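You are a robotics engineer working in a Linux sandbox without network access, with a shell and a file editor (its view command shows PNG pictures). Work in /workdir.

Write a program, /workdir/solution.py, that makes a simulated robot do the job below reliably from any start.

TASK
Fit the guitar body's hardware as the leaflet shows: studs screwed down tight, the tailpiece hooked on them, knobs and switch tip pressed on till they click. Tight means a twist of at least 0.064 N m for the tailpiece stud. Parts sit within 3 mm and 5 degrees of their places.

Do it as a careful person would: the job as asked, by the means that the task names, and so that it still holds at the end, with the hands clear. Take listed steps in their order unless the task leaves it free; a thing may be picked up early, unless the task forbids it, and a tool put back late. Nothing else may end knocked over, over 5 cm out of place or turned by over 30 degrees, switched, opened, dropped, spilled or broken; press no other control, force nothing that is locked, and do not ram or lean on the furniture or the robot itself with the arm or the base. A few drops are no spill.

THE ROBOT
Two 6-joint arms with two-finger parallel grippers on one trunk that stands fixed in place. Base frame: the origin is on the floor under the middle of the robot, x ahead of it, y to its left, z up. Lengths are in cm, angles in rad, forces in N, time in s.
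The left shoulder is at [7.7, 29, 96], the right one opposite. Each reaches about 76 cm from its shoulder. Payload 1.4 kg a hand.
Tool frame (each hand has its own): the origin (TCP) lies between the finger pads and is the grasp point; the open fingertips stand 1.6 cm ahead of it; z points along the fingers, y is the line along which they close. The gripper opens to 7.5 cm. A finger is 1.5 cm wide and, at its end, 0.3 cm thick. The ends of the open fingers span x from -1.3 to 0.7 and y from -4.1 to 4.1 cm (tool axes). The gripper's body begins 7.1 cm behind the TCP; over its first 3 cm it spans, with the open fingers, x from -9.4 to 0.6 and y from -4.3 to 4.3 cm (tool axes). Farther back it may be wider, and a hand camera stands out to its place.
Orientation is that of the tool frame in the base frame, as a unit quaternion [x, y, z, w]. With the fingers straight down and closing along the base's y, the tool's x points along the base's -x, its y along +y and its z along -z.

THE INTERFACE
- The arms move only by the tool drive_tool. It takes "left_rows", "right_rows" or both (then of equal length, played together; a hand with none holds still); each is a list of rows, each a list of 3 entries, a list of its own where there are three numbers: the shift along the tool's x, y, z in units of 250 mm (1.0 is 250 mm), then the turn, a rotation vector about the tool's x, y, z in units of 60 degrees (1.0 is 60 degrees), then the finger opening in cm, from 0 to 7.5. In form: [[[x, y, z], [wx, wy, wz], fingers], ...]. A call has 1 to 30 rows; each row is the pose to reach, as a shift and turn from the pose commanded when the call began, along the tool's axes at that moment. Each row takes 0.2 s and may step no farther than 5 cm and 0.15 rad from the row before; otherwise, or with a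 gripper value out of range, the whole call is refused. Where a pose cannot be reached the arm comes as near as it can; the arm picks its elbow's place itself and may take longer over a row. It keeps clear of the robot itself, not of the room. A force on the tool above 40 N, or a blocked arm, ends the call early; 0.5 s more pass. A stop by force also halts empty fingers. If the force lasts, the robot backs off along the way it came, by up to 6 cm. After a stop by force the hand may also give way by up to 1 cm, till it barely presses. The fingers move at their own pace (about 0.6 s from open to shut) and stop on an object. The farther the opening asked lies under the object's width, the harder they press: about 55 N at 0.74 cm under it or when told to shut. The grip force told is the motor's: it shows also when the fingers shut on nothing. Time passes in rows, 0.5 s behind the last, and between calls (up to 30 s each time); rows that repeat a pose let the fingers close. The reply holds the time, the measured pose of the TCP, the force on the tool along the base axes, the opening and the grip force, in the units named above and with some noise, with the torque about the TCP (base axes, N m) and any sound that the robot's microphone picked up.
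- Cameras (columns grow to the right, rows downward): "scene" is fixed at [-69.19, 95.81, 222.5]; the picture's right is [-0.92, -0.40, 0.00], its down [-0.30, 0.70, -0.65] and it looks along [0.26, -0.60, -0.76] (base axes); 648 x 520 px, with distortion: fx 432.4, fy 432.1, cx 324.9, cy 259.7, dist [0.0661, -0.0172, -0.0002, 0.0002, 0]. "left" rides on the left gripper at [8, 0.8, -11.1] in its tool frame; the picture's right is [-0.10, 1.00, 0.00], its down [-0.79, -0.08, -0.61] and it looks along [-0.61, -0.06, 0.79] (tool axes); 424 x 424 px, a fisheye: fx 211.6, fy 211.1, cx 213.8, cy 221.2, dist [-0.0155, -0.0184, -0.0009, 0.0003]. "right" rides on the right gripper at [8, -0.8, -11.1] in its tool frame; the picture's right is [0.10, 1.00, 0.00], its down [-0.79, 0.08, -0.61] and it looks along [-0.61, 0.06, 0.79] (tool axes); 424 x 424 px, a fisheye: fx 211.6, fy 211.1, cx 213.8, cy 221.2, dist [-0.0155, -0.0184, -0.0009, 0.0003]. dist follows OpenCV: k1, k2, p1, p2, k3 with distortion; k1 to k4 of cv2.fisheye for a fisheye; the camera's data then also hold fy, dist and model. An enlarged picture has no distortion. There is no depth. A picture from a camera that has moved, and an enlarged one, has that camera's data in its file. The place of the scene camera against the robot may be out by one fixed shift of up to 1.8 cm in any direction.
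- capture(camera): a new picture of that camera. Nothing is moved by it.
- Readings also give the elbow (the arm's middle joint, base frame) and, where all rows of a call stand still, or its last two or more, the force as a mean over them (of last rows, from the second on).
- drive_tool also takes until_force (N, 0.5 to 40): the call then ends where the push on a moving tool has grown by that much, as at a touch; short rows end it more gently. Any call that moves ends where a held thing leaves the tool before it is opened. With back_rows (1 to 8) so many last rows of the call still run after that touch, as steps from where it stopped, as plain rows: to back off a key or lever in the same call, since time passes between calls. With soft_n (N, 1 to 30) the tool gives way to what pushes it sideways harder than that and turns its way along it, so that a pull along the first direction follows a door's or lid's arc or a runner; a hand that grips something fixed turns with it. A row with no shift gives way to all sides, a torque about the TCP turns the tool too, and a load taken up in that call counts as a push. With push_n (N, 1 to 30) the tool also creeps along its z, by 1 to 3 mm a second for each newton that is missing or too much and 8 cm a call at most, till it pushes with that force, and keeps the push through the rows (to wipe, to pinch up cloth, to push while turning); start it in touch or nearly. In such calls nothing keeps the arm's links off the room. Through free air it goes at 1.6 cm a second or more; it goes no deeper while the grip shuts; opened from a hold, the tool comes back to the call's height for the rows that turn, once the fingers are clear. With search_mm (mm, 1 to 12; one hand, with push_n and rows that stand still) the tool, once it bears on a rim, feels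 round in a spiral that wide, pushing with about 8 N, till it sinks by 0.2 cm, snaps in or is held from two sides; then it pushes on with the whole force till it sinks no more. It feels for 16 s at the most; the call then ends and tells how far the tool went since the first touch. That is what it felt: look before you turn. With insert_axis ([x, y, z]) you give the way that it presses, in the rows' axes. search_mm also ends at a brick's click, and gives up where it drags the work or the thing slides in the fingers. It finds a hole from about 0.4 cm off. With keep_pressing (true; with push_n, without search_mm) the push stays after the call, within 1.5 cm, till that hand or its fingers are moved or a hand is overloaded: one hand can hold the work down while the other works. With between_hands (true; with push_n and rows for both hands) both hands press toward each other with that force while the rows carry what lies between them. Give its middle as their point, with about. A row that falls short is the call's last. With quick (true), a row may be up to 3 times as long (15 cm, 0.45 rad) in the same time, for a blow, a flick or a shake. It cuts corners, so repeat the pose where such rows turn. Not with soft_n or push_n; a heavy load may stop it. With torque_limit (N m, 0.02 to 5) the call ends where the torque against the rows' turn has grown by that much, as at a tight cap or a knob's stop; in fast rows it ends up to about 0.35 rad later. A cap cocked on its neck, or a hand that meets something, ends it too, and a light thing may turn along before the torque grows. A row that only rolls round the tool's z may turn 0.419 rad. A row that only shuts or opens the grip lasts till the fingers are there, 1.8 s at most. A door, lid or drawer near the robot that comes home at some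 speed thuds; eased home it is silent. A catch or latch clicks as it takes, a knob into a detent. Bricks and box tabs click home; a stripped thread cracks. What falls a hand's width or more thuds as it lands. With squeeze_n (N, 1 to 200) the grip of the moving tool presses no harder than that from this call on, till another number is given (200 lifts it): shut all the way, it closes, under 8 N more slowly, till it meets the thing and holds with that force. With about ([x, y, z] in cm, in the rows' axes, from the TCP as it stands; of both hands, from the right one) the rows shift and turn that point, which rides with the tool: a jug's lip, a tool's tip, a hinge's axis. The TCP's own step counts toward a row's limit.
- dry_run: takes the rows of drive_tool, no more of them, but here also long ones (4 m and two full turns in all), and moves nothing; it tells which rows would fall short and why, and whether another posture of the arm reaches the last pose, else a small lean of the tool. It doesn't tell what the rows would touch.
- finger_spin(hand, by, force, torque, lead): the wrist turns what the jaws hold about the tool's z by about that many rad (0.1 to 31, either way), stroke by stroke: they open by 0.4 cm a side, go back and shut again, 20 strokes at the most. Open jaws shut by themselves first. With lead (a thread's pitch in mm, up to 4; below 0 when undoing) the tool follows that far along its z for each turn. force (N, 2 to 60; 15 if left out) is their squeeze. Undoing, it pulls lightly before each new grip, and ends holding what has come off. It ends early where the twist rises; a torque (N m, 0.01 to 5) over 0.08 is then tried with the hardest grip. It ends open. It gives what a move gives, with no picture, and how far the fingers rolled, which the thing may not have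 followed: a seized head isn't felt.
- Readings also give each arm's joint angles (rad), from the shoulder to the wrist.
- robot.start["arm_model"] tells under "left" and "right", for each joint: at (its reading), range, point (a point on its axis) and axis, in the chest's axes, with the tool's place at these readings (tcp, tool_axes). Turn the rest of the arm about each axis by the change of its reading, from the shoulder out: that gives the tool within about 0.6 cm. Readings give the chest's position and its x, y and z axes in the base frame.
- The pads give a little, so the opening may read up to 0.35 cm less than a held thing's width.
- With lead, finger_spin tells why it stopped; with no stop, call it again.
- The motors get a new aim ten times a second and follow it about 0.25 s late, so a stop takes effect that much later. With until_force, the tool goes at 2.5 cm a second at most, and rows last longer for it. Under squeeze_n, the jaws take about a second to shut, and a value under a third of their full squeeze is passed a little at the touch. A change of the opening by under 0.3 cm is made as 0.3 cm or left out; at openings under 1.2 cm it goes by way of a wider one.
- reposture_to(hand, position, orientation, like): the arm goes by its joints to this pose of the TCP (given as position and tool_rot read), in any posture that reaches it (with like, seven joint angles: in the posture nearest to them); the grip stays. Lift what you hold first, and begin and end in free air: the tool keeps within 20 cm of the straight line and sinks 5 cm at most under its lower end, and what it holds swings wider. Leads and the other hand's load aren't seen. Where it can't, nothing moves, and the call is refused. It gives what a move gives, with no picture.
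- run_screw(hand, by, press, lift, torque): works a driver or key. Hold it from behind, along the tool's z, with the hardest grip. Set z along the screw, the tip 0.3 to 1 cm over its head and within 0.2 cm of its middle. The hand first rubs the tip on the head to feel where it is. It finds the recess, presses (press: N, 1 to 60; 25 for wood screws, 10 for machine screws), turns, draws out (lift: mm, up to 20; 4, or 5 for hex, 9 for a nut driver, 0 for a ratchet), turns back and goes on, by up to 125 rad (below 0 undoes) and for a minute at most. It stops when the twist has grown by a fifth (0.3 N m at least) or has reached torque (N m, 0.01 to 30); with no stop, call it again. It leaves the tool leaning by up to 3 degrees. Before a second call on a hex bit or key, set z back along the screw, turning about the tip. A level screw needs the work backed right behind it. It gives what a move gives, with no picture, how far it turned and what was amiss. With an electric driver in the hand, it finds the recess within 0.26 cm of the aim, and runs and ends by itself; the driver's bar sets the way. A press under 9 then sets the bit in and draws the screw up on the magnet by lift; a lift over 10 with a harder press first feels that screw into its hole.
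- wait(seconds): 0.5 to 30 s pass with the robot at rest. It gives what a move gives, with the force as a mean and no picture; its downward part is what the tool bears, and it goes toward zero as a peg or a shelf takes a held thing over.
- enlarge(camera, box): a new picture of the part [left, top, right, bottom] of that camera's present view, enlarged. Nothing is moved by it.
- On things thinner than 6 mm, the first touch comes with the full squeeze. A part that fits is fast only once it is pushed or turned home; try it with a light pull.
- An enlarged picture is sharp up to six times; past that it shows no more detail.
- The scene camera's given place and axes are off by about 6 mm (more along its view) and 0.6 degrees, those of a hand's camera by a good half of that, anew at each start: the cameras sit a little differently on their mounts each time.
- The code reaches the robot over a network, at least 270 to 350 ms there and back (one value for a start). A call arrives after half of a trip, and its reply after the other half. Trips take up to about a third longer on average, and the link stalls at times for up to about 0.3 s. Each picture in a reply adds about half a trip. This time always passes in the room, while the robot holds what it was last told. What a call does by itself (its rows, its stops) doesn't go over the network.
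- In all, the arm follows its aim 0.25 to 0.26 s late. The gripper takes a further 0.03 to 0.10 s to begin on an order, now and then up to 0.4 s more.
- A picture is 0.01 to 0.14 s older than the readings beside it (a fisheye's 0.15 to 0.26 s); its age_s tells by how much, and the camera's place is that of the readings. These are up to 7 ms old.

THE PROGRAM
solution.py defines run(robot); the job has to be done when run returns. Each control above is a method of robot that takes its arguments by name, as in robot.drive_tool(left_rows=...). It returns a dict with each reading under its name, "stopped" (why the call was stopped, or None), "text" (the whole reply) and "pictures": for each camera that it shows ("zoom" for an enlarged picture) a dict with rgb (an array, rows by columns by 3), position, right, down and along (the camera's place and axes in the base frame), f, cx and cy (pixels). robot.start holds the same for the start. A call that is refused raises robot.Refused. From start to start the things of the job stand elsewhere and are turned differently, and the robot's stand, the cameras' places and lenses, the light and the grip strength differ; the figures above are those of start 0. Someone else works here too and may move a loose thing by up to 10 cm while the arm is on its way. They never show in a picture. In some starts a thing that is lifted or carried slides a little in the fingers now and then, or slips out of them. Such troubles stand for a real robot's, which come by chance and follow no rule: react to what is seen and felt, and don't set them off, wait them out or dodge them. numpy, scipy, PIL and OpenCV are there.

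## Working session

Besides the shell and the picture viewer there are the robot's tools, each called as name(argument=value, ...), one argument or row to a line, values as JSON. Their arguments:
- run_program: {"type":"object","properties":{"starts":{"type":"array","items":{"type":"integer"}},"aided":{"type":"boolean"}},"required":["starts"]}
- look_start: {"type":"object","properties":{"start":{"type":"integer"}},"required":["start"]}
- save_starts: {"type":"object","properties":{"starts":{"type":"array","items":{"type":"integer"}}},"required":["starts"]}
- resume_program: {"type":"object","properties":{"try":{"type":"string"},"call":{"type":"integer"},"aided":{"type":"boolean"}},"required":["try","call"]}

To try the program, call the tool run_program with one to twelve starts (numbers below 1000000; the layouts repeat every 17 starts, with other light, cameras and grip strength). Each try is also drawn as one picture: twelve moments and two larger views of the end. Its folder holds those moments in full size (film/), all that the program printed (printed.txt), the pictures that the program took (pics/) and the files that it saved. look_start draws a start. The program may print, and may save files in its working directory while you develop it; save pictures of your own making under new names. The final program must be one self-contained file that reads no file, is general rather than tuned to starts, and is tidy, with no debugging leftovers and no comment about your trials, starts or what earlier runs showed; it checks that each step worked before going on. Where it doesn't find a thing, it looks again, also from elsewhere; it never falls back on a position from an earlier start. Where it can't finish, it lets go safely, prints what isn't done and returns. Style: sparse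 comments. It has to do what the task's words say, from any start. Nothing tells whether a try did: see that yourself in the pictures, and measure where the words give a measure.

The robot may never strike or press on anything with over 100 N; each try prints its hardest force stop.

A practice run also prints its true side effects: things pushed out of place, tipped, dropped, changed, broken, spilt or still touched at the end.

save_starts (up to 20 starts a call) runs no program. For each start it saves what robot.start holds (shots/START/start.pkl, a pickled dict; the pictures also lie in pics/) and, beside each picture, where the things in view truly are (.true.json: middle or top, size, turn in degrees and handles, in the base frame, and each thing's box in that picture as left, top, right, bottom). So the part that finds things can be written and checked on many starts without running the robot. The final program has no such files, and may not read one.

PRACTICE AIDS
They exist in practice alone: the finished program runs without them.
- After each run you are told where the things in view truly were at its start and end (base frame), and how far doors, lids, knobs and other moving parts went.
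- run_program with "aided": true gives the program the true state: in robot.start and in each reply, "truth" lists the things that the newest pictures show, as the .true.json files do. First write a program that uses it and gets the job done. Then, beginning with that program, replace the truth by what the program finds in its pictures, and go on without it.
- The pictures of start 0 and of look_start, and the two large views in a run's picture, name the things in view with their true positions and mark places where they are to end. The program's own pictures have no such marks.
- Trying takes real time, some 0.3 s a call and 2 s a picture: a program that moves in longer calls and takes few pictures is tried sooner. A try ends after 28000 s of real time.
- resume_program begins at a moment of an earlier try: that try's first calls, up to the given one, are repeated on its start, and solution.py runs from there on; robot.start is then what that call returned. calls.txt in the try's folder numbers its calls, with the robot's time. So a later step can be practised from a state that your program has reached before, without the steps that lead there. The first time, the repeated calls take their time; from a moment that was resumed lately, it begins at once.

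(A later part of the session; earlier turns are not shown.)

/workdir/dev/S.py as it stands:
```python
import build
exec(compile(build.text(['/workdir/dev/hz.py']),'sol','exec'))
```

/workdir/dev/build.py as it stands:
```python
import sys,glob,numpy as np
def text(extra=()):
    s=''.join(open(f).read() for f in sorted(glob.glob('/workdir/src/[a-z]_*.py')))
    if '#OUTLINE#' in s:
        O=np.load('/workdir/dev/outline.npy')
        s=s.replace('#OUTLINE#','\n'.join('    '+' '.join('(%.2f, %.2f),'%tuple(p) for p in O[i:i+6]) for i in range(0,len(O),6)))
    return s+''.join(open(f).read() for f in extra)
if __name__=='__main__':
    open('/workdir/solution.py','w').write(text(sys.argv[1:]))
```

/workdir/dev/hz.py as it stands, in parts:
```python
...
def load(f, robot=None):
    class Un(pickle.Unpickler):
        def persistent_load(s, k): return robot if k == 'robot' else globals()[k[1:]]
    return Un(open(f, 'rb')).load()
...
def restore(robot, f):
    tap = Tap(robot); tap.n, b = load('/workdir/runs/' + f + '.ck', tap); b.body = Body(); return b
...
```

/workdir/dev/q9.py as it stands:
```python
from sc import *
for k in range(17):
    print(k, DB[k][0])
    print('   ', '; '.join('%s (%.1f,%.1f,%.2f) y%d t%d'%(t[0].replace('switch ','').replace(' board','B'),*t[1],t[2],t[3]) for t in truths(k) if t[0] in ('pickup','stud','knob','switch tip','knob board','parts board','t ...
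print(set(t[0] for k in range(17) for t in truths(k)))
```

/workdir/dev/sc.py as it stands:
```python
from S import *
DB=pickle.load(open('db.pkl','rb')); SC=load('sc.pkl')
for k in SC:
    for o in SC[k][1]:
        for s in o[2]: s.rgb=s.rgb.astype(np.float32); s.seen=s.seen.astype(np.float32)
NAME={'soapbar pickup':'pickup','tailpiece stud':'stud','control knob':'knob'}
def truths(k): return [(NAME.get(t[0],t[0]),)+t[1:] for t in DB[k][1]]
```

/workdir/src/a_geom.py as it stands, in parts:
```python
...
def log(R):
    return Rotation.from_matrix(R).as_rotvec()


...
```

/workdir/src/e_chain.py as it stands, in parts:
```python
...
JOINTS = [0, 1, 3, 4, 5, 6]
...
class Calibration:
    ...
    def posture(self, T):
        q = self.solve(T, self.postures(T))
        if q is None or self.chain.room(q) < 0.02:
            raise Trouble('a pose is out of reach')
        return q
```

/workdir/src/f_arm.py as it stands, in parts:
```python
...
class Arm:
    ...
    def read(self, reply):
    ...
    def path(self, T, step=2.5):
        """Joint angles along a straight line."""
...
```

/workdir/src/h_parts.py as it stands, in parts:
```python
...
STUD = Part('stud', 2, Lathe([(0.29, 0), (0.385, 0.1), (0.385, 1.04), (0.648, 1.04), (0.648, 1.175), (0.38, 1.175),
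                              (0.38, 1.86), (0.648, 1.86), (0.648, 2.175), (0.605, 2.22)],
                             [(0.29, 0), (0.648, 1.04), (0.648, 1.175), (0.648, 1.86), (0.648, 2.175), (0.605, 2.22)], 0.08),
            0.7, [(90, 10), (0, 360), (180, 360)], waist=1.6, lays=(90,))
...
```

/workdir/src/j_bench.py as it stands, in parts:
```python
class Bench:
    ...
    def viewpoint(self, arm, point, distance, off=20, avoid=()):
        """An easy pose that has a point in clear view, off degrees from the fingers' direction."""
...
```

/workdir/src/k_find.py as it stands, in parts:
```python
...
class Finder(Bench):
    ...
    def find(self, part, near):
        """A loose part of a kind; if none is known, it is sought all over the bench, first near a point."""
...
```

```bash
cd /workdir; cut -c1-150 runs/037_start2/printed.txt | head -150
```

```text
== seat 2 stud real 214
  inspect 0.81 [ 0.01  0.01  0.78  0.11 -0.37 -0.01] true-est [-0.01 -0.08 -0.07] y111 t0 #258 t438
19/-0.07 20/0.11 25/0.07 22/0.07 22/0.11 22/0.06 22/0.12 22/0.04 20/0.06 20/0.06 22/0.12 22/0.05 41/0.32    #313 stopped in row 14 (left hand): the he
inf/-0.09   inspect 0.74 [ 0.01  0.02  0.07 -0.02 -0.29  0.06] true-est [-0.01 -0.1  -0.06] y111 t0 #318 t604
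checkpoint s3 call 318 t 604.7
== seat 3 stud real 320
again: the left arm was held up (None)
      sight l 0.00 n=0 [0. 0. 0. 0. 0. 0.]
  locate stud 0.67 [23.48 35.59 -3.75] ax h-116 t89.2 true-est [ 0.12 -0.24 -0.05] y63 t90 #324
  pick l 7.2 y-26 t-39 r0 o4.0 
  hover 0.60 [ 0.12 -0.15  0.13  0.93 -0.52  0.14]
  down [-0.12 -0.05 -0.1  -0.26 -0.21  0.68]
  regard 0.57 w2.11 [-0.02  0.01  0.02  1.04  0.13  0.23] true-est [-0.02 -0.26 -0.16] y-160 t91 #337
  regard 0.55 w2.11 [ 0.   -0.01 -0.   -0.12 -0.01 -0.05] true-est [-0.04 -0.11 -0.06] y-130 t90 #341
  locate stud 0.52 [0.09 7.08 0.68] ax h139 t90.2 true-est [ 0.01 -0.13  0.02] y-130 t90 #350
  pick l 1.5 y-40 t-51 r0 o3.1 s
  hover 0.72 [-0.01 -0.   -0.01  0.44  0.52  0.48]
  down [ 0.    0.02 -0.01  0.11  0.25  0.14]
  regard 0.79 w1.20 [ 0.06 -0.01  0.07  0.06  2.83  0.04] true-est [ 0.06 -0.    0.02] y-131 t91 #361
  regard 0.57 w1.20 [ 0.09 -0.07  0.06  0.73  2.24  0.56] true-est [ 0.03 -0.01 -0.03] y3 t3 #365
  regard 0.62 w1.20 [-0.03  0.02 -0.01  0.31 -0.18  0.21] true-est [ 0.05 -0.03 -0.07] y3 t5 #372
   feed 0.02 [-0.   -0.04  0.19 -0.02  0.17  0.  ] z 0.01 [-3.  1.  0.] #382
   feed -0.08 [-0.   -0.04  0.19 -0.02  0.17  0.  ] z 0.01 [-3.  1.  0.] #382
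   feed -0.18 [ 0.02 -0.02  0.07 -0.13 -0.26 -0.  ] z -0.11 [-2.  1.  1.] #383
   feed -3.00 [ 0.18  0.1   0.08 -0.3  -0.4  -0.  ] z -0.10 [ 2. -1. -2.] #385
  regard 0.70 w1.20 [-0.02  0.   -0.01  0.19  0.37  0.15] true-est [ 0.01 -0.09 -0.08] y5 t0 #387
  inspect 0.87 [ 0.02  0.07  0.93  0.84 -0.49 -0.  ] true-est [ 0.01 -0.13 -0.22] y4 t0 #391 t740
  inspect 0.78 [-0.01 -0.01  0.8   0.1  -0.14 -0.  ] true-est [ 0.02 -0.07 -0.09] y4 t0 #395 t746
18/-0.04 31/0.04 29/0.11 28/0.06 31/0.08 28/0.06 24/0.10 26/0.08 30/0.09 30/0.10   inspect 0.75 [ 0.02  0.02  0.2  -0.09  0.07  0.07] true-est [-0.   
checkpoint s4 call 437 t 855.5
== seat 4 tailpiece real 479
  locate tailpiece 0.58 [ 6.98 26.14 -1.4 ] ax h0 t2.3 true-est [ 0.02 -0.09 -0.  ] y-90 t0 #440
  pick l 0.4 y0 t-12 r0 o3.5 s
  hover 0.63 [ 0.04 -0.    0.01  1.28 -0.01 -0.07]
  down [ 0.02 -0.04  0.02 -0.06  0.1  -0.06]
  regard 0.55 w1.63 [ 0.02  0.01  0.03 -0.37  0.04 -0.26] true-est [-0.   -0.05  0.07] y-90 t1 #452
  regard 0.55 w1.63 [-0.02 -0.01 -0.01  0.53 -0.53  0.08] true-est [-0.05 -0.09  0.02] y-90 t1 #455
  regard 0.62 w1.63 [-0.   -0.01 -0.   -0.36 -0.1   0.17] true-est [ 0.01 -0.05  0.06] y-90 t1 #462
   feed 1.15 [ 0.04  1.22  0.03 -0.44 -0.58  0.03] z 0.17 [-2.  1. -1.] #471
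   feed 0.80 [-0.    0.93 -0.04 -0.37 -0.27  0.22] z 0.10 [-1. -1.  2.] #474
   feed 0.45 [-0.04  0.86 -0.04 -0.46 -0.23  0.13] z 0.10 [-0.  2.  2.] #477
   feed -2.00 [ 0.08  0.18  0.1  -2.17 -0.22  0.4 ] z 0.24 [-4.  4. -4.] #478
   feed -4.00 [-0.03 -0.2   0.12 -2.57 -0.22  0.8 ] z 0.26 [-6.  9. -7.] #479
  regard 0.56 w1.63 [ 0.01 -0.02  0.    0.66  0.37  0.25] true-est [ 0.01 -0.06  0.04] y-89 t3 #482
  inspect 0.58 [ 0.    0.09 -0.03 -0.04 -0.09  0.87] true-est [-0.   -0.06  0.02] y-89 t1 #486 t933
checkpoint s5 call 486 t 933.9
== seat 5 bridge real 537
  locate bridge 0.75 [ 7.08 31.48 -1.53] ax h0 t1.9 true-est [-0.08 -0.03  0.03] y-90 t0 #489
  pick l 0.4 y0 t-6 r0 o3.2 s
  hover 0.49 [-0.03  0.03 -0.01 -1.29  0.03 -0.11]
  down [-0.02 -0.02 -0.14 -0.04 -0.04 -0.  ]
  regard 0.53 w1.32 [-0.03 -0.05 -0.04  1.9  -0.07 -0.3 ] true-est [-0.09 -0.    0.07] y-90 t1 #502
  regard 0.54 w1.32 [-0.01 -0.01 -0.    1.13 -0.08 -0.04] true-est [-0.04 -0.04  0.06] y-91 t3 #505
  regard 0.54 w1.32 [-0.   -0.01 -0.    0.38  0.02 -0.04] true-est [-0.04 -0.07  0.01] y-90 t4 #512
   feed 1.54 [-0.   -0.03  0.48 -0.2   0.7   0.1 ] z 1.22 [ 2. -1. -4.] #523
   feed 1.34 [ 0.06 -0.    0.53 -0.27  0.62  0.06] z 1.27 [ 4. -3. -1.] #526
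   feed 1.14 [-0.    0.02  0.44 -0.21  0.88  0.09] z 1.18 [-5.  3.  0.] #528
   feed 0.94 [ 0.02 -0.    0.1  -0.18  0.92  0.08] z 0.84 [ 4. -3. -1.] #531
   feed 0.74 [ 0.02 -0.    0.1  -0.18  0.92  0.08] z 0.84 [ 4. -3. -1.] #531
   feed -3.00 [ 0.09 -0.05 -0.03 -0.43  0.77  0.11] z 0.71 [ 2. -1. -1.] #533
  regard 0.64 w1.32 [-0.01  0.    0.    0.27 -1.36 -0.06] true-est [-0.07 -0.02  0.07] y-90 t3 #535
  inspect 0.64 [ 0.01  0.    0.08  0.3  -0.53 -0.16] true-est [-0.01 -0.06 -0.05] y-90 t0 #539 t1014
checkpoint s6 call 539 t 1014.3
== seat 6 knob real 596
  locate knob 0.74 [-17.88 -35.05  -3.6 ] ax h135 t0.2 true-est [-0.02 -0.1   0.  ] y-108 t0 #543
  pick r 1.9 y-44 t12 r0 o4.3 s
  hover 0.77 [-0.08 -0.1   0.02 -0.12  0.31  0.06]
  down [-0.02 -0.03 -0.   -0.05  0.26 -0.17]
  regard 0.67 w2.30 [-0.01  0.01  0.01 -0.27  0.03 -0.06] true-est [-0.01 -0.1   0.03] y-109 t1 #556
  regard 0.67 w2.30 [-0.01 -0.   -0.01  0.04 -0.37  0.01] true-est [ 0.04 -0.03  0.03] y-93 t1 #559
  regard 0.70 w2.30 [ 0.   -0.   -0.    0.15 -0.01  0.04] true-est [-0.02  0.02  0.04] y-93 t0 #563
   feed 1.33 [ 0.01 -0.05  0.57  0.41  0.35 -0.  ] z 1.20 [ 1.  1. -2.] #567
   feed 1.10 [0.04 0.   0.56 0.16 0.5  0.  ] z 1.19 [-2. -2.  1.] #570
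   feed 0.86 [ 0.   -0.03 -0.02  0.4   0.58  0.  ] z 0.61 [-0.  1. -0.] #573
   feed 0.63 [ 0.   -0.03 -0.02  0.4   0.58  0.  ] z 0.61 [-0.  1. -0.] #573
   feed -3.00 [ 0.08 -0.05 -0.23  0.35  0.19  0.  ] z 0.40 [1. 1. 2.] #575
  regard 0.68 w2.30 [ 0.    0.   -0.   -0.05  0.02 -0.  ] true-est [-0.   -0.02 -0.01] y-91 t1 #577
  inspect 0.73 [ 0.02 -0.02  0.12  0.09  0.4  -0.01] true-est [ 0.01 -0.03 -0.02] y-91 t0 #581 t1083
  inspect 0.71 [ 0.02 -0.02  0.15 -0.08  0.05  0.01] true-est [ 0.01 -0.04 -0.05] y-91 t0 #585 t1089
   press 6 [ 0.03 -0.18  0.05] [ 2.  1. 10.] 
   press 12 [ 0.03 -0.22  0.02] [ 1.  0. 14.] 
   #595 heard: snap
   press 18 [-0.   -0.25 -0.14] [-1.  0. 16.] snap
  inspect 0.69 [ 0.01 -0.    0.02  0.08  0.14 -0.01] true-est [ 0.02 -0.05 -0.02] y-90 t0 #599 t1111
checkpoint s7 call 599 t 1111.8
== seat 7 knob real 668
  locate knob 0.65 [-17.97 -26.15  -3.61] ax h51 t0.6 true-est [-0.03 -0.1   0.01] y9 t0 #602
  pick r 1.0 y-30 t18 r0 o4.3 s
  hover 0.67 [-0.02 -0.   -0.02 -0.1   0.3  -3.47]
  down [-0.04 -0.02 -0.01  0.03  0.27 -0.29]
  regard 0.76 w2.28 [-0.02  0.    0.01 -0.06 -0.18 -0.03] true-est [ 0.   -0.1   0.16] y9 t1 #611
  regard 0.75 w2.28 [-0.   -0.   -0.   -0.03 -0.2  -0.01] true-est [ 0.03 -0.08 -0.01] y9 t1 #614
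  regard 0.72 w2.28 [ 0.    0.    0.   -0.06  0.05 -0.02] true-est [ 0.02 -0.04 -0.02] y9 t1 #618
   feed 1.33 [ 0.01 -0.03  0.64 -0.65  0.45  0.  ] z 1.27 [-1. -0.  1.] #629
   feed 1.10 [ 0.02 -0.    0.43 -0.13  0.22  0.  ] z 1.06 [-3. -2.  0.] #632
   feed 0.86 [-0.01 -0.    0.14 -0.52  0.54 -0.  ] z 0.77 [-3. -3.  0.] #633
   feed 0.63 [ 0.   -0.04  0.02 -0.24  0.37  0.  ] z 0.65 [-4. -3.  0.] #634
   feed -3.00 [ 0.08  0.04 -0.17  0.1  -0.01  0.  ] z 0.46 [2. 2. 2.] #636
  regard 0.79 w2.28 [ 0.    0.    0.   -0.17  0.02 -0.06] true-est [ 0.01 -0.05 -0.04] y9 t0 #638
  inspect 0.80 [ 0.02 -0.03  0.16  0.14  0.18 -0.01] true-est [ 0.02 -0.04 -0.06] y9 t0 #642 t1178
  inspect 0.72 [ 0.02 -0.02  0.19  0.28  0.16 -0.02] true-est [ 0.02 -0.04 -0.09] y9 t0 #646 t1185
   press 6 [ 0.18 -0.11  0.06] [1. 2. 9.] 
   press 12 [ 0.18 -0.12  0.01] [ 0.  0. 13.] 
   press 18 [ 0.16 -0.11 -0.06] [-0. -2. 16.] 
   #656 heard: snap
   press 24 [ 0.14 -0.16 -0.21] [ 1. -1. 21.] snap
  inspect 0.64 [-0.02  0.01  0.04  0.81  1.11  0.04] true-est [ 0.04 -0.07 -0.04] y10 t0 #660 t1207
checkpoint s8 call 660 t 1207.6
== seat 8 knob real 748
  lead switch tip 0.31 [28.1  9.1 -4. ]
  lead stud 0.39 [27.2 16.  -3.8]
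  lead stud 0.40 [ 26.  -16.6  -3.8]
  lead stud 0.34 [27.  -0.1 -3.8]
  lead switch tip 0.35 [28.3 -5.6 -3.9]
  lead switch tip 0.36 [ 25.8 -20.2  -4. ]
  lead stud 0.36 [ 30.9 -16.5  -3.8]
  lead stud 0.40 [ 31.2 -13.3  -3.8]
  lead knob 0.55 [ 2.1 18.6 -3.1]
  locate knob 0.14 [ 0.45 18.89 -3.05] ax h-33 t35.7 true-est [ -9.65 -16.74   4.15] y-90 t0 #728
again: the knob is gone
  lead stud 0.32 [26.8 14.1 -3.8]
  lead switch tip 0.30 [29.   9.4 -4. ]
  lead stud 0.43 [28.7 -3.5 -3.8]
  lead switch tip 0.35 [ 27.3 -21.   -4. ]
  lead switch tip 0.34 [30.1 -9.9 -3.9]
  lead stud 0.39 [28.2 -3.1 -3.8]
  lead switch tip 0.34 [ 26.9 -19.8  -4. ]
  lead knob 0.56 [ -2.2 -43.7  -3.6]
  locate knob 0.76 [ -2.2  -43.67  -3.6 ] ax h134 t0.2 true-est [-0.   -0.08  0.  ] y35 t0 #839
  pick r 0.8 y45 t-33 r0 o4.3 s
  hover 0.70 [ 0.08  0.04  0.02  0.28 -0.38 -0.05]
  down [-0.08  0.03 -0.01  0.03 -0.05 -0.34]
  regard 0.76 w2.28 [-0.01  0.02 -0.03 -0.49 -0.01  0.32] true-est [-0.17 -0.06  0.03] y36 t1 #851
  regard 0.72 w2.28 [ 0.01  0.   -0.   -0.03  0.1   0.02] true-est [-0.02 -0.15 -0.01] y51 t1 #854
  regard 0.73 w2.28 [ 0.   -0.   -0.    0.02 -0.01 -0.01] true-est [ 0.01 -0.17  0.04] y51 t0 #860
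   feed 1.33 [-0.02  0.04  0.65 -0.15  0.43  0.  ] z 1.28 [-1. -1.  1.] #866
   feed 1.10 [ 0.05  0.08  0.54 -0.23  0.12 -0.  ] z 1.17 [-1. -0.  1.] #869
   feed 0.86 [ 0.06  0.1   0.32 -0.25  0.18  0.  ] z 0.95 [-2. -2.  2.] #872
   feed 0.63 [ 0.05  0.11  0.09 -0.41  0.28  0.  ] z 0.72 [-3. -4.  2.] #875
   feed -3.00 [ 0.07  0.14 -0.05  0.04  0.07  0.  ] z 0.58 [ 0. -0.  0.] #877
  regard 0.71 w2.28 [ 0.    0.   -0.   -0.15 -0.1   0.11] true-est [-0.06 -0.18  0.03] y51 t0 #879
  inspect 0.74 [ 0.03  0.    0.21  0.08  0.04 -0.07] true-est [-0.01 -0.08 -0.11] y51 t0 #883 t1641
  inspect 0.73 [ 0.02 -0.02  0.2   0.14  0.11  0.  ] true-est [ 0.01 -0.06 -0.1 ] y51 t0 #887 t1651
   press 6 [ 0.06 -0.1   0.06] [ 3.  5. 10.] 
   press 12 [ 0.06 -0.13 -0.01] [ 3.  3. 13.] 
   press 18 [-0.   -0.19 -0.06] [ 1.  1. 15.] 
   #894 heard: snap
   press 24 [-0.   -0.23 -0.23] [ 1.  2. 19.] snap
  inspect 0.66 [-0.06  0.05  0.13  1.8   1.85  0.01] true-est [ 0.06 -0.1  -0.13] y51 t0 #898 t1668
checkpoint s9 call 898 t 1668.8
```

View /workdir/runs/037_start2/film.png

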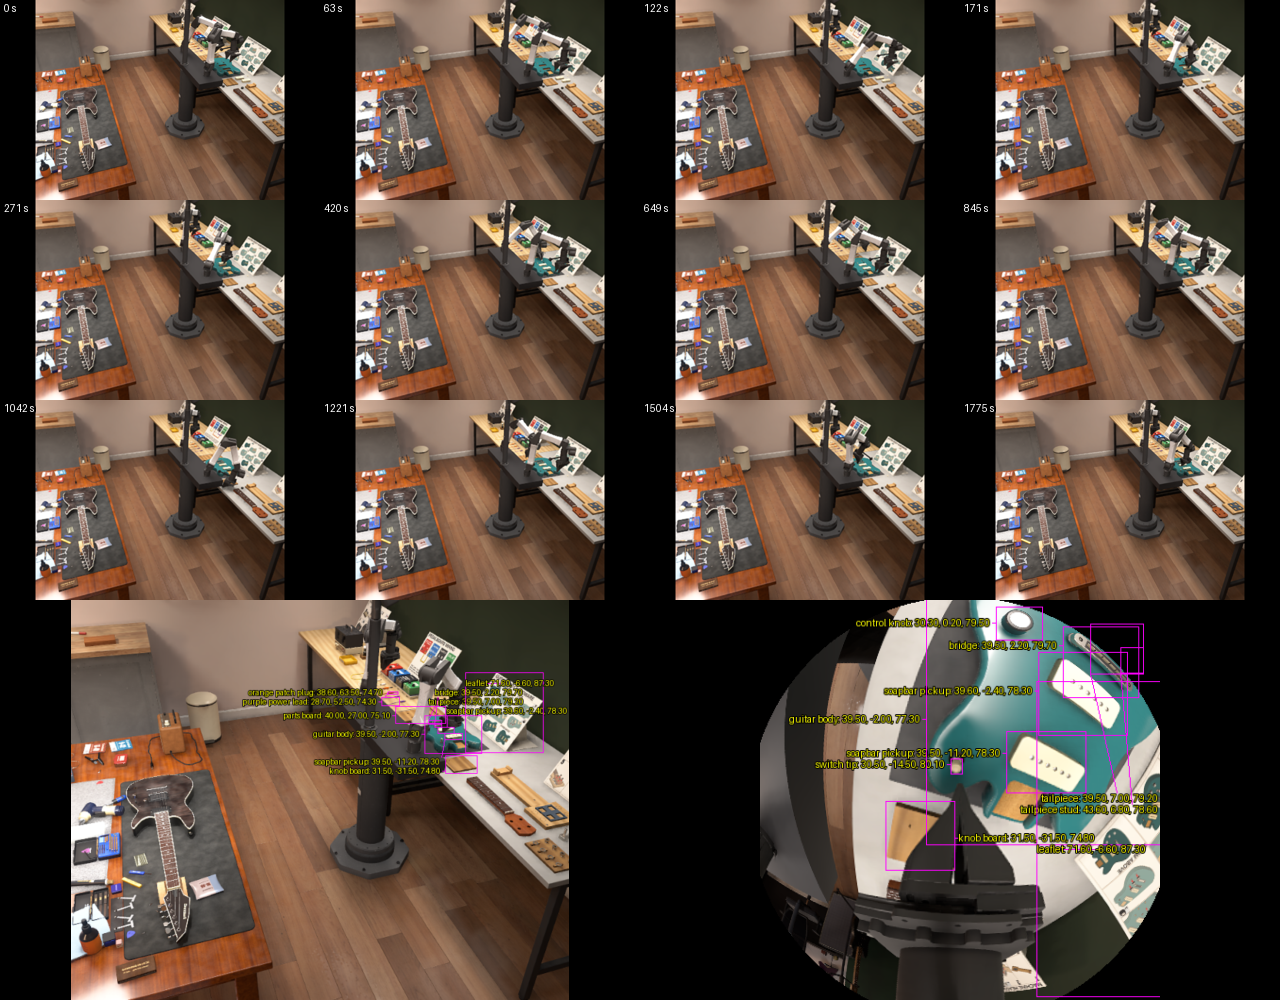

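```bash
cd /workdir && cat > dev/lg.py <<'EOF'
import sys; sys.path.insert(0,'/workdir/dev')
exec(open('/workdir/dev/S.py').read())
import glob
d=glob.glob('/workdir/runs/%s_*'%sys.argv[1])[0]
st,L=load(d+'/log.pkl')
off=int(sys.argv[4]) if len(sys.argv)>4 else 0
from collections import Counter
print(Counter((n,tuple(r.get('pictures',{}))) for n,kw,r in L))
for i in range(int(sys.argv[2]),int(sys.argv[3])+1):
    n,kw,r=L[i-1-off]
    if n=='drive_tool':
        s='left' if 'left_rows' in kw else 'right'
        print(i,s[0],len(kw[s+'_rows']),'t%.0f'%r['t'],np.round(r[s+'_position'],1),'F',np.round(r[s+'_force']),'q',np.round(np.array(r[s+'_joint angles'])[JOINTS],2),'w',r[s+'_gripper_width'],r['stopped'])
    else: print(i,n,kw)
EOF
python3 dev/lg.py 037 316 325 254; python3 dev/q9.py | cut -c1-260
```

```text
Counter({('drive_tool', ()): 450, ('enlarge', ('zoom',)): 174, ('capture', ('right',)): 44, ('capture', ('left',)): 41})
316 l 6 t605 [43.1  6.6 82.9] F [ 1. -1. -1.] q [ 0.63  0.78  1.33  1.07  1.49 -1.54] w 2.59 None
317 capture {'camera': 'left'}
318 enlarge {'camera': 'left', 'box': [180, 150, 236, 206]}
319 l 30 t613 [63.1 32.8 82. ] F [0. 0. 2.] q [-0.18  1.01  1.08  0.54  0.92 -0.68] w 2.59 None
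320 l 4 t614 [63.5 32.8 79.5] F [-1.  1.  1.] q [-0.18  1.05  1.1   0.45  0.92 -0.68] w 2.59 None
321 l 30 t621 [65.1 37.5 79.3] F [-0.  0.  3.] q [-0.14  1.04  1.09  0.46  1.74  1.02] w 2.59 None
322 l 2 t623 [65.1 37.5 79.3] F [-1. -0.  2.] q [-0.14  1.04  1.09  0.46  1.75  1.03] w 2.59 None
323 capture {'camera': 'left'}
324 enlarge {'camera': 'left', 'box': [182, 70, 274, 162]}
325 l 3 t627 [65.1 37.5 79.3] F [-2.  0.  1.] q [-0.14  1.04  1.09  0.46  1.75  1.03] w 4.01 NoneTraceback (most recent call last):
  File "/workdir/dev/q9.py", line 1, in <module>
    from sc import *
  File "/workdir/dev/sc.py", line 2, in <module>
    DB=pickle.load(open('db.pkl','rb')); SC=load('sc.pkl')
                   ~~~~^^^^^^^^^^^^^^^
FileNotFoundError: [Errno 2] No such file or directory: 'db.pkl'
```

```bash
cd /workdir/dev && python3 q9.py | cut -c1-330; cat > t1.py <<'EOF'
exec(open('/workdir/dev/S.py').read())
st,L=load('/workdir/runs/037_start2/log.pkl')
b=restore(type('R',(),dict(start=st,Refused=Exception)),'037_start2/s3')
A=b.left
print(A.chain.range.T)
th=b.find(STUD,np.zeros(3))
H=b.viewpoint(A,th.centre,12+STUD.shape.span*.6,12,[])
print(A.cal.posture(H), A.q)
for i in (319,320):
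    n,kw,r=L[i-255]; print(r['text'])
EOF
python3 t1.py
```

```text
0 [49.5   3.05 78.4 ]
    pickup (9.4,-30.6,-3.30) y-95 t0; pickup (11.9,-36.4,-3.30) y89 t0; tailpiece (9.1,27.4,-1.40) y-89 t0; bridge (9.1,32.8,-1.50) y-89 t0; stud (-15.0,26.3,-3.80) y113 t90; knob (-4.1,-29.2,-2.60) y41 t0; knob (-10.0,-35.6,-2.60) y-110 t0; knobB (-10.1,-29.4,-3.60) y-99 t0; partsB (2.6,30.2,-3.30) y-89 t0; stud (-2.1,21.1,-3.8
1 [34.5  -1.95 78.4 ]
    pickup (28.6,-22.7,-3.30) y21 t0; pickup (16.2,-25.2,-3.30) y137 t0; tailpiece (7.0,26.1,-1.40) y-90 t0; bridge (7.0,31.4,-1.50) y-90 t0; stud (-7.7,36.4,-3.80) y-17 t90; knob (-14.4,-27.8,-2.60) y-39 t0; knob (-4.5,-34.2,-3.00) y64 t40; knob (6.6,-26.7,-3.60) y-173 t0; partsB (0.5,28.9,-3.30) y-90 t0; knobB (-11.1,-27.4,-3.
2 [39.5  -1.95 78.4 ]
    pickup (5.2,-26.8,-3.30) y-94 t0; pickup (8.5,-33.2,-3.30) y-94 t0; tailpiece (7.0,26.1,-1.40) y-90 t0; bridge (7.0,31.4,-1.50) y-90 t0; stud (-16.7,24.1,-3.80) y99 t90; stud (23.6,35.4,-3.80) y63 t90; knob (-17.9,-35.1,-3.60) y-108 t0; knob (-18.0,-26.2,-3.60) y9 t0; knob (-2.2,-43.8,-3.60) y35 t0; knobB (-8.0,-29.6,-3.60) 
3 [34.5   3.05 78.4 ]
    pickup (4.0,-24.6,-3.30) y-47 t0; pickup (5.7,-32.4,-3.30) y94 t0; tailpiece (3.9,25.6,-1.40) y-87 t0; bridge (3.6,30.8,-1.50) y-87 t0; stud (15.4,25.4,-3.80) y-12 t90; knob (15.1,-39.4,-3.60) y-123 t0; knob (15.7,-32.5,-3.60) y76 t0; knob (17.2,-22.2,-3.60) y104 t0; tip (2.1,-37.2,-4.00) y-30 t85; partsB (-2.8,27.9,-3.30) y
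4 [39.5  13.05 78.4 ]
    pickup (9.5,-25.2,-3.30) y-64 t0; pickup (4.3,-36.7,-3.30) y-70 t0; tailpiece (4.1,27.7,-1.40) y-89 t0; bridge (4.1,33.0,-1.50) y-89 t0; knob (13.8,-39.2,-3.60) y36 t0; knob (1.3,-26.0,-3.60) y20 t0; knob (-11.5,-33.8,-2.60) y164 t0; tip (-9.6,-22.0,-4.00) y-101 t85; knobB (-10.4,-31.7,-3.60) y-104 t0; partsB (-2.4,30.4,-3.3
5 [39.5   8.05 78.4 ]
    pickup (8.1,-33.2,-3.30) y29 t0; pickup (17.9,-36.4,-3.30) y-42 t0; tailpiece (7.7,24.9,-1.40) y-90 t0; bridge (7.7,30.2,-1.50) y-90 t0; stud (-10.1,37.5,-3.80) y0 t90; knob (-12.7,-36.5,-3.10) y-173 t33; knob (3.6,-23.2,-3.60) y59 t0; knob (-4.4,-41.8,-3.60) y88 t0; tip (-11.5,-41.8,-4.00) y-87 t85; knobB (-9.1,-28.9,-3.60)
6 [44.5  13.05 78.4 ]
    pickup (16.1,-23.8,-3.30) y-96 t0; pickup (4.2,-26.1,-3.30) y44 t0; tailpiece (9.3,26.3,-1.40) y-90 t0; bridge (9.3,31.7,-1.50) y-90 t0; stud (-15.7,31.7,-3.80) y27 t90; knob (12.6,-34.0,-3.60) y-115 t0; knob (-18.2,-26.4,-3.60) y-99 t0; knob (-13.7,-40.7,-3.60) y-28 t0; partsB (2.8,29.2,-3.30) y-90 t0; knobB (-8.0,-29.6,-3.
7 [49.5   3.05 78.4 ]
    pickup (4.2,-23.2,-3.30) y-81 t0; pickup (14.5,-28.8,-3.30) y-36 t0; tailpiece (7.0,26.1,-1.40) y-90 t0; bridge (7.0,31.4,-1.50) y-90 t0; stud (-18.0,32.6,-3.80) y-41 t90; stud (-17.0,23.3,-3.80) y38 t90; knob (-7.4,-39.8,-2.60) y175 t0; knob (-16.9,-29.6,-2.60) y-108 t0; knob (8.1,-38.4,-3.60) y18 t0; tip (-14.1,-19.9,-3.80
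8 [34.5  -6.95 78.4 ]
    pickup (11.4,-23.1,-3.30) y-84 t0; pickup (15.5,-34.5,-3.30) y-29 t0; tailpiece (10.6,24.9,-1.40) y-90 t0; bridge (10.6,30.2,-1.50) y-90 t0; stud (-13.4,27.1,-3.80) y104 t90; stud (11.9,37.1,-3.80) y26 t90; knob (-4.4,-34.8,-2.60) y125 t0; knob (-8.9,-40.8,-3.60) y162 t0; knob (2.0,-32.9,-3.60) y-110 t0; tip (-11.6,-38.0,-4.
9 [49.5   8.05 78.4 ]
    pickup (24.2,-26.2,-3.30) y108 t0; pickup (4.2,-27.7,-3.30) y35 t0; tailpiece (7.0,26.1,-1.40) y-90 t0; bridge (7.0,31.4,-1.50) y-90 t0; stud (17.3,28.7,-3.80) y111 t90; stud (-17.9,26.1,-3.80) y-104 t90; knob (-6.6,-26.4,-2.60) y88 t0; knob (18.7,-34.0,-3.60) y-36 t0; knob (-10.5,-28.4,-2.60) y28 t0; knobB (-10.7,-29.6,-3.6
10 [39.5  13.05 78.4 ]
    pickup (10.6,-25.1,-3.30) y-92 t0; pickup (-8.4,-40.7,-3.30) y-101 t0; tailpiece (6.8,24.6,-1.40) y-90 t0; bridge (6.8,29.8,-1.50) y-90 t0; stud (-16.9,27.1,-3.80) y81 t90; stud (19.7,24.3,-3.80) y-149 t90; knob (18.8,-31.1,-3.60) y60 t0; knob (12.6,-32.9,-3.60) y102 t0; knob (-3.5,-30.4,-2.60) y-18 t0; tip (-16.4,-31.2,-4.0
11 [34.5   8.05 78.4 ]
    pickup (21.0,-25.8,-3.30) y6 t0; pickup (3.2,-32.2,-3.30) y-178 t0; tailpiece (7.0,26.1,-1.40) y-90 t0; bridge (7.0,31.4,-1.50) y-90 t0; stud (16.2,26.7,-3.80) y44 t90; stud (-16.7,23.1,-3.80) y106 t90; knob (-10.1,-22.4,-2.60) y-116 t0; knob (15.3,-24.1,-3.60) y-32 t0; knob (10.6,-35.2,-3.60) y-1 t0; tip (-10.0,-36.8,-4.00)
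12 [49.5   3.05 78.4 ]
    pickup (16.0,-28.6,-3.30) y90 t0; pickup (5.3,-33.1,-3.30) y-91 t0; tailpiece (7.0,26.1,-1.40) y-90 t0; bridge (7.0,31.4,-1.50) y-90 t0; stud (-16.1,27.2,-3.80) y-94 t90; knob (2.6,-26.9,-3.60) y74 t0; knob (-17.6,-28.4,-3.20) y104 t91; knob (-11.0,-37.3,-3.60) y-47 t0; knobB (-10.0,-27.7,-3.60) y-86 t0; partsB (0.5,28.9,-3.
13 [34.5  13.05 78.4 ]
    pickup (18.1,-10.5,-3.30) y179 t0; pickup (13.1,-27.6,-3.30) y106 t0; tailpiece (6.2,25.2,-1.40) y-88 t0; bridge (6.0,30.4,-1.50) y-88 t0; stud (-13.2,37.3,-3.80) y-8 t90; knob (1.2,-36.8,-2.60) y49 t0; knob (-15.6,-31.9,-3.60) y164 t180; knob (17.7,-38.4,-3.60) y-4 t0; tip (-10.1,-39.8,-4.00) y-166 t85; knobB (-5.0,-31.4,-3
14 [44.5  -1.95 78.4 ]
    pickup (9.5,-38.8,-3.30) y111 t0; pickup (8.2,-29.9,-3.30) y-56 t0; tailpiece (7.0,26.1,-1.40) y-90 t0; bridge (7.0,31.4,-1.50) y-90 t0; stud (-18.1,34.0,-3.80) y119 t90; stud (-1.0,21.4,-3.80) y142 t90; knob (-12.0,-40.4,-3.60) y25 t0; knob (-9.3,-29.2,-2.60) y-93 t0; knob (17.8,-27.2,-3.60) y-158 t0; tip (-16.5,-31.4,-4.00
15 [44.5  13.05 78.4 ]
    pickup (9.2,-25.1,-3.30) y-55 t0; pickup (21.5,-26.5,-3.30) y-34 t0; tailpiece (7.0,26.1,-1.40) y-90 t0; bridge (7.0,31.4,-1.50) y-90 t0; stud (-17.5,26.8,-3.80) y-24 t90; stud (-3.6,21.2,-3.80) y144 t90; knob (-3.1,-24.1,-2.60) y-73 t0; knob (-1.3,-40.4,-3.60) y136 t0; knob (1.4,-34.0,-3.60) y-176 t0; knobB (-8.0,-29.6,-3.6
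16 [39.5   3.05 78.4 ]
    pickup (8.8,-27.9,-3.30) y-83 t0; pickup (11.1,-36.4,-3.30) y39 t0; tailpiece (6.3,24.9,-1.40) y-89 t0; bridge (6.1,30.3,-1.50) y-89 t0; stud (6.6,37.5,-3.80) y38 t90; stud (-18.5,15.4,-3.80) y176 t90; knob (19.4,-26.9,-3.60) y-48 t0; knob (-8.0,-26.8,-3.00) y-41 t34; knob (1.4,-38.2,-3.60) y59 t0; knobB (-10.4,-33.6,-3.60) 
{'pedalboard', 'bass ukulele neck', 'machine head', 'parts board', 'stud', 'purple power plug', 'knob', 'pickup', 'switch tip', 'guitar body', 'bridge', 'tailpiece', 'orange patch plug', 'leaflet', 'knob board'}
[[-2.583 -1.536  0.035 -1.536  0.035 -2.059]
 [ 3.019  2.059  3.054  1.536  3.107  2.059]]
[-0.169  1.096  1.016  0.502  0.894 -0.697] [ 0.634  0.785  1.326  1.068  1.491 -1.545]
t: 612.8
left_position: [63.13, 32.78, 82.04]
left_tool_rot: [0.301, 0.869, -0.178, 0.348]
left_force: [0.2, 0.3, 2.3]
left_torque: [0.06, 0.03, -0.05]
left_gripper_width: 2.59
left_grip_force: 0.1
left_joint angles: [-0.185, 1.011, 0.0, 1.077, 0.538, 0.925, -0.677]
left_elbow: [29.9, 34.51, 110.0]
right_position: [24.68, -50.1, 98.32]
right_tool_rot: [-0.001, 1.0, -0.006, -0.001]
right_force: [-0.7, -0.4, 0.2]
right_torque: [0.02, 0.02, 0.02]
right_gripper_width: 4.37
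right_grip_force: 0.1
right_joint angles: [-0.71, 0.122, 0.0, 1.682, 1.328, 1.581, -0.712]
right_elbow: [10.01, -33.39, 122.19]
left joints allow a turn about the tool's z of: [1.396, -2.793]
chest position: [0.0, 0.02, 95.99]
chest axes: [[1.0, 0.0, 0.0], [0.0, 1.0, 0.0], [0.0, 0.0, 1.0]]
t: 614.5
left_position: [63.51, 32.76, 79.51]
left_tool_rot: [0.304, 0.866, -0.176, 0.355]
left_force: [-0.9, 0.7, 1.1]
left_torque: [0.09, -0.01, -0.03]
left_gripper_width: 2.59
left_grip_force: 0.0
left_joint angles: [-0.185, 1.052, 0.0, 1.103, 0.454, 0.922, -0.677]
left_elbow: [30.5, 34.61, 109.09]
right_position: [24.68, -50.1, 98.32]
right_tool_rot: [-0.001, 1.0, -0.006, -0.001]
right_force: [-0.1, 0.0, 0.4]
right_torque: [0.03, 0.0, -0.02]
right_gripper_width: 4.37
right_grip_force: 0.0
right_joint angles: [-0.71, 0.122, 0.0, 1.682, 1.328, 1.581, -0.712]
right_elbow: [10.01, -33.39, 122.19]
left joints allow a turn about the tool's z of: [1.396, -2.793]
chest position: [0.0, 0.02, 95.99]
chest axes: [[1.0, 0.0, 0.0], [0.0, 1.0, 0.0], [0.0, 0.0, 1.0]]
```

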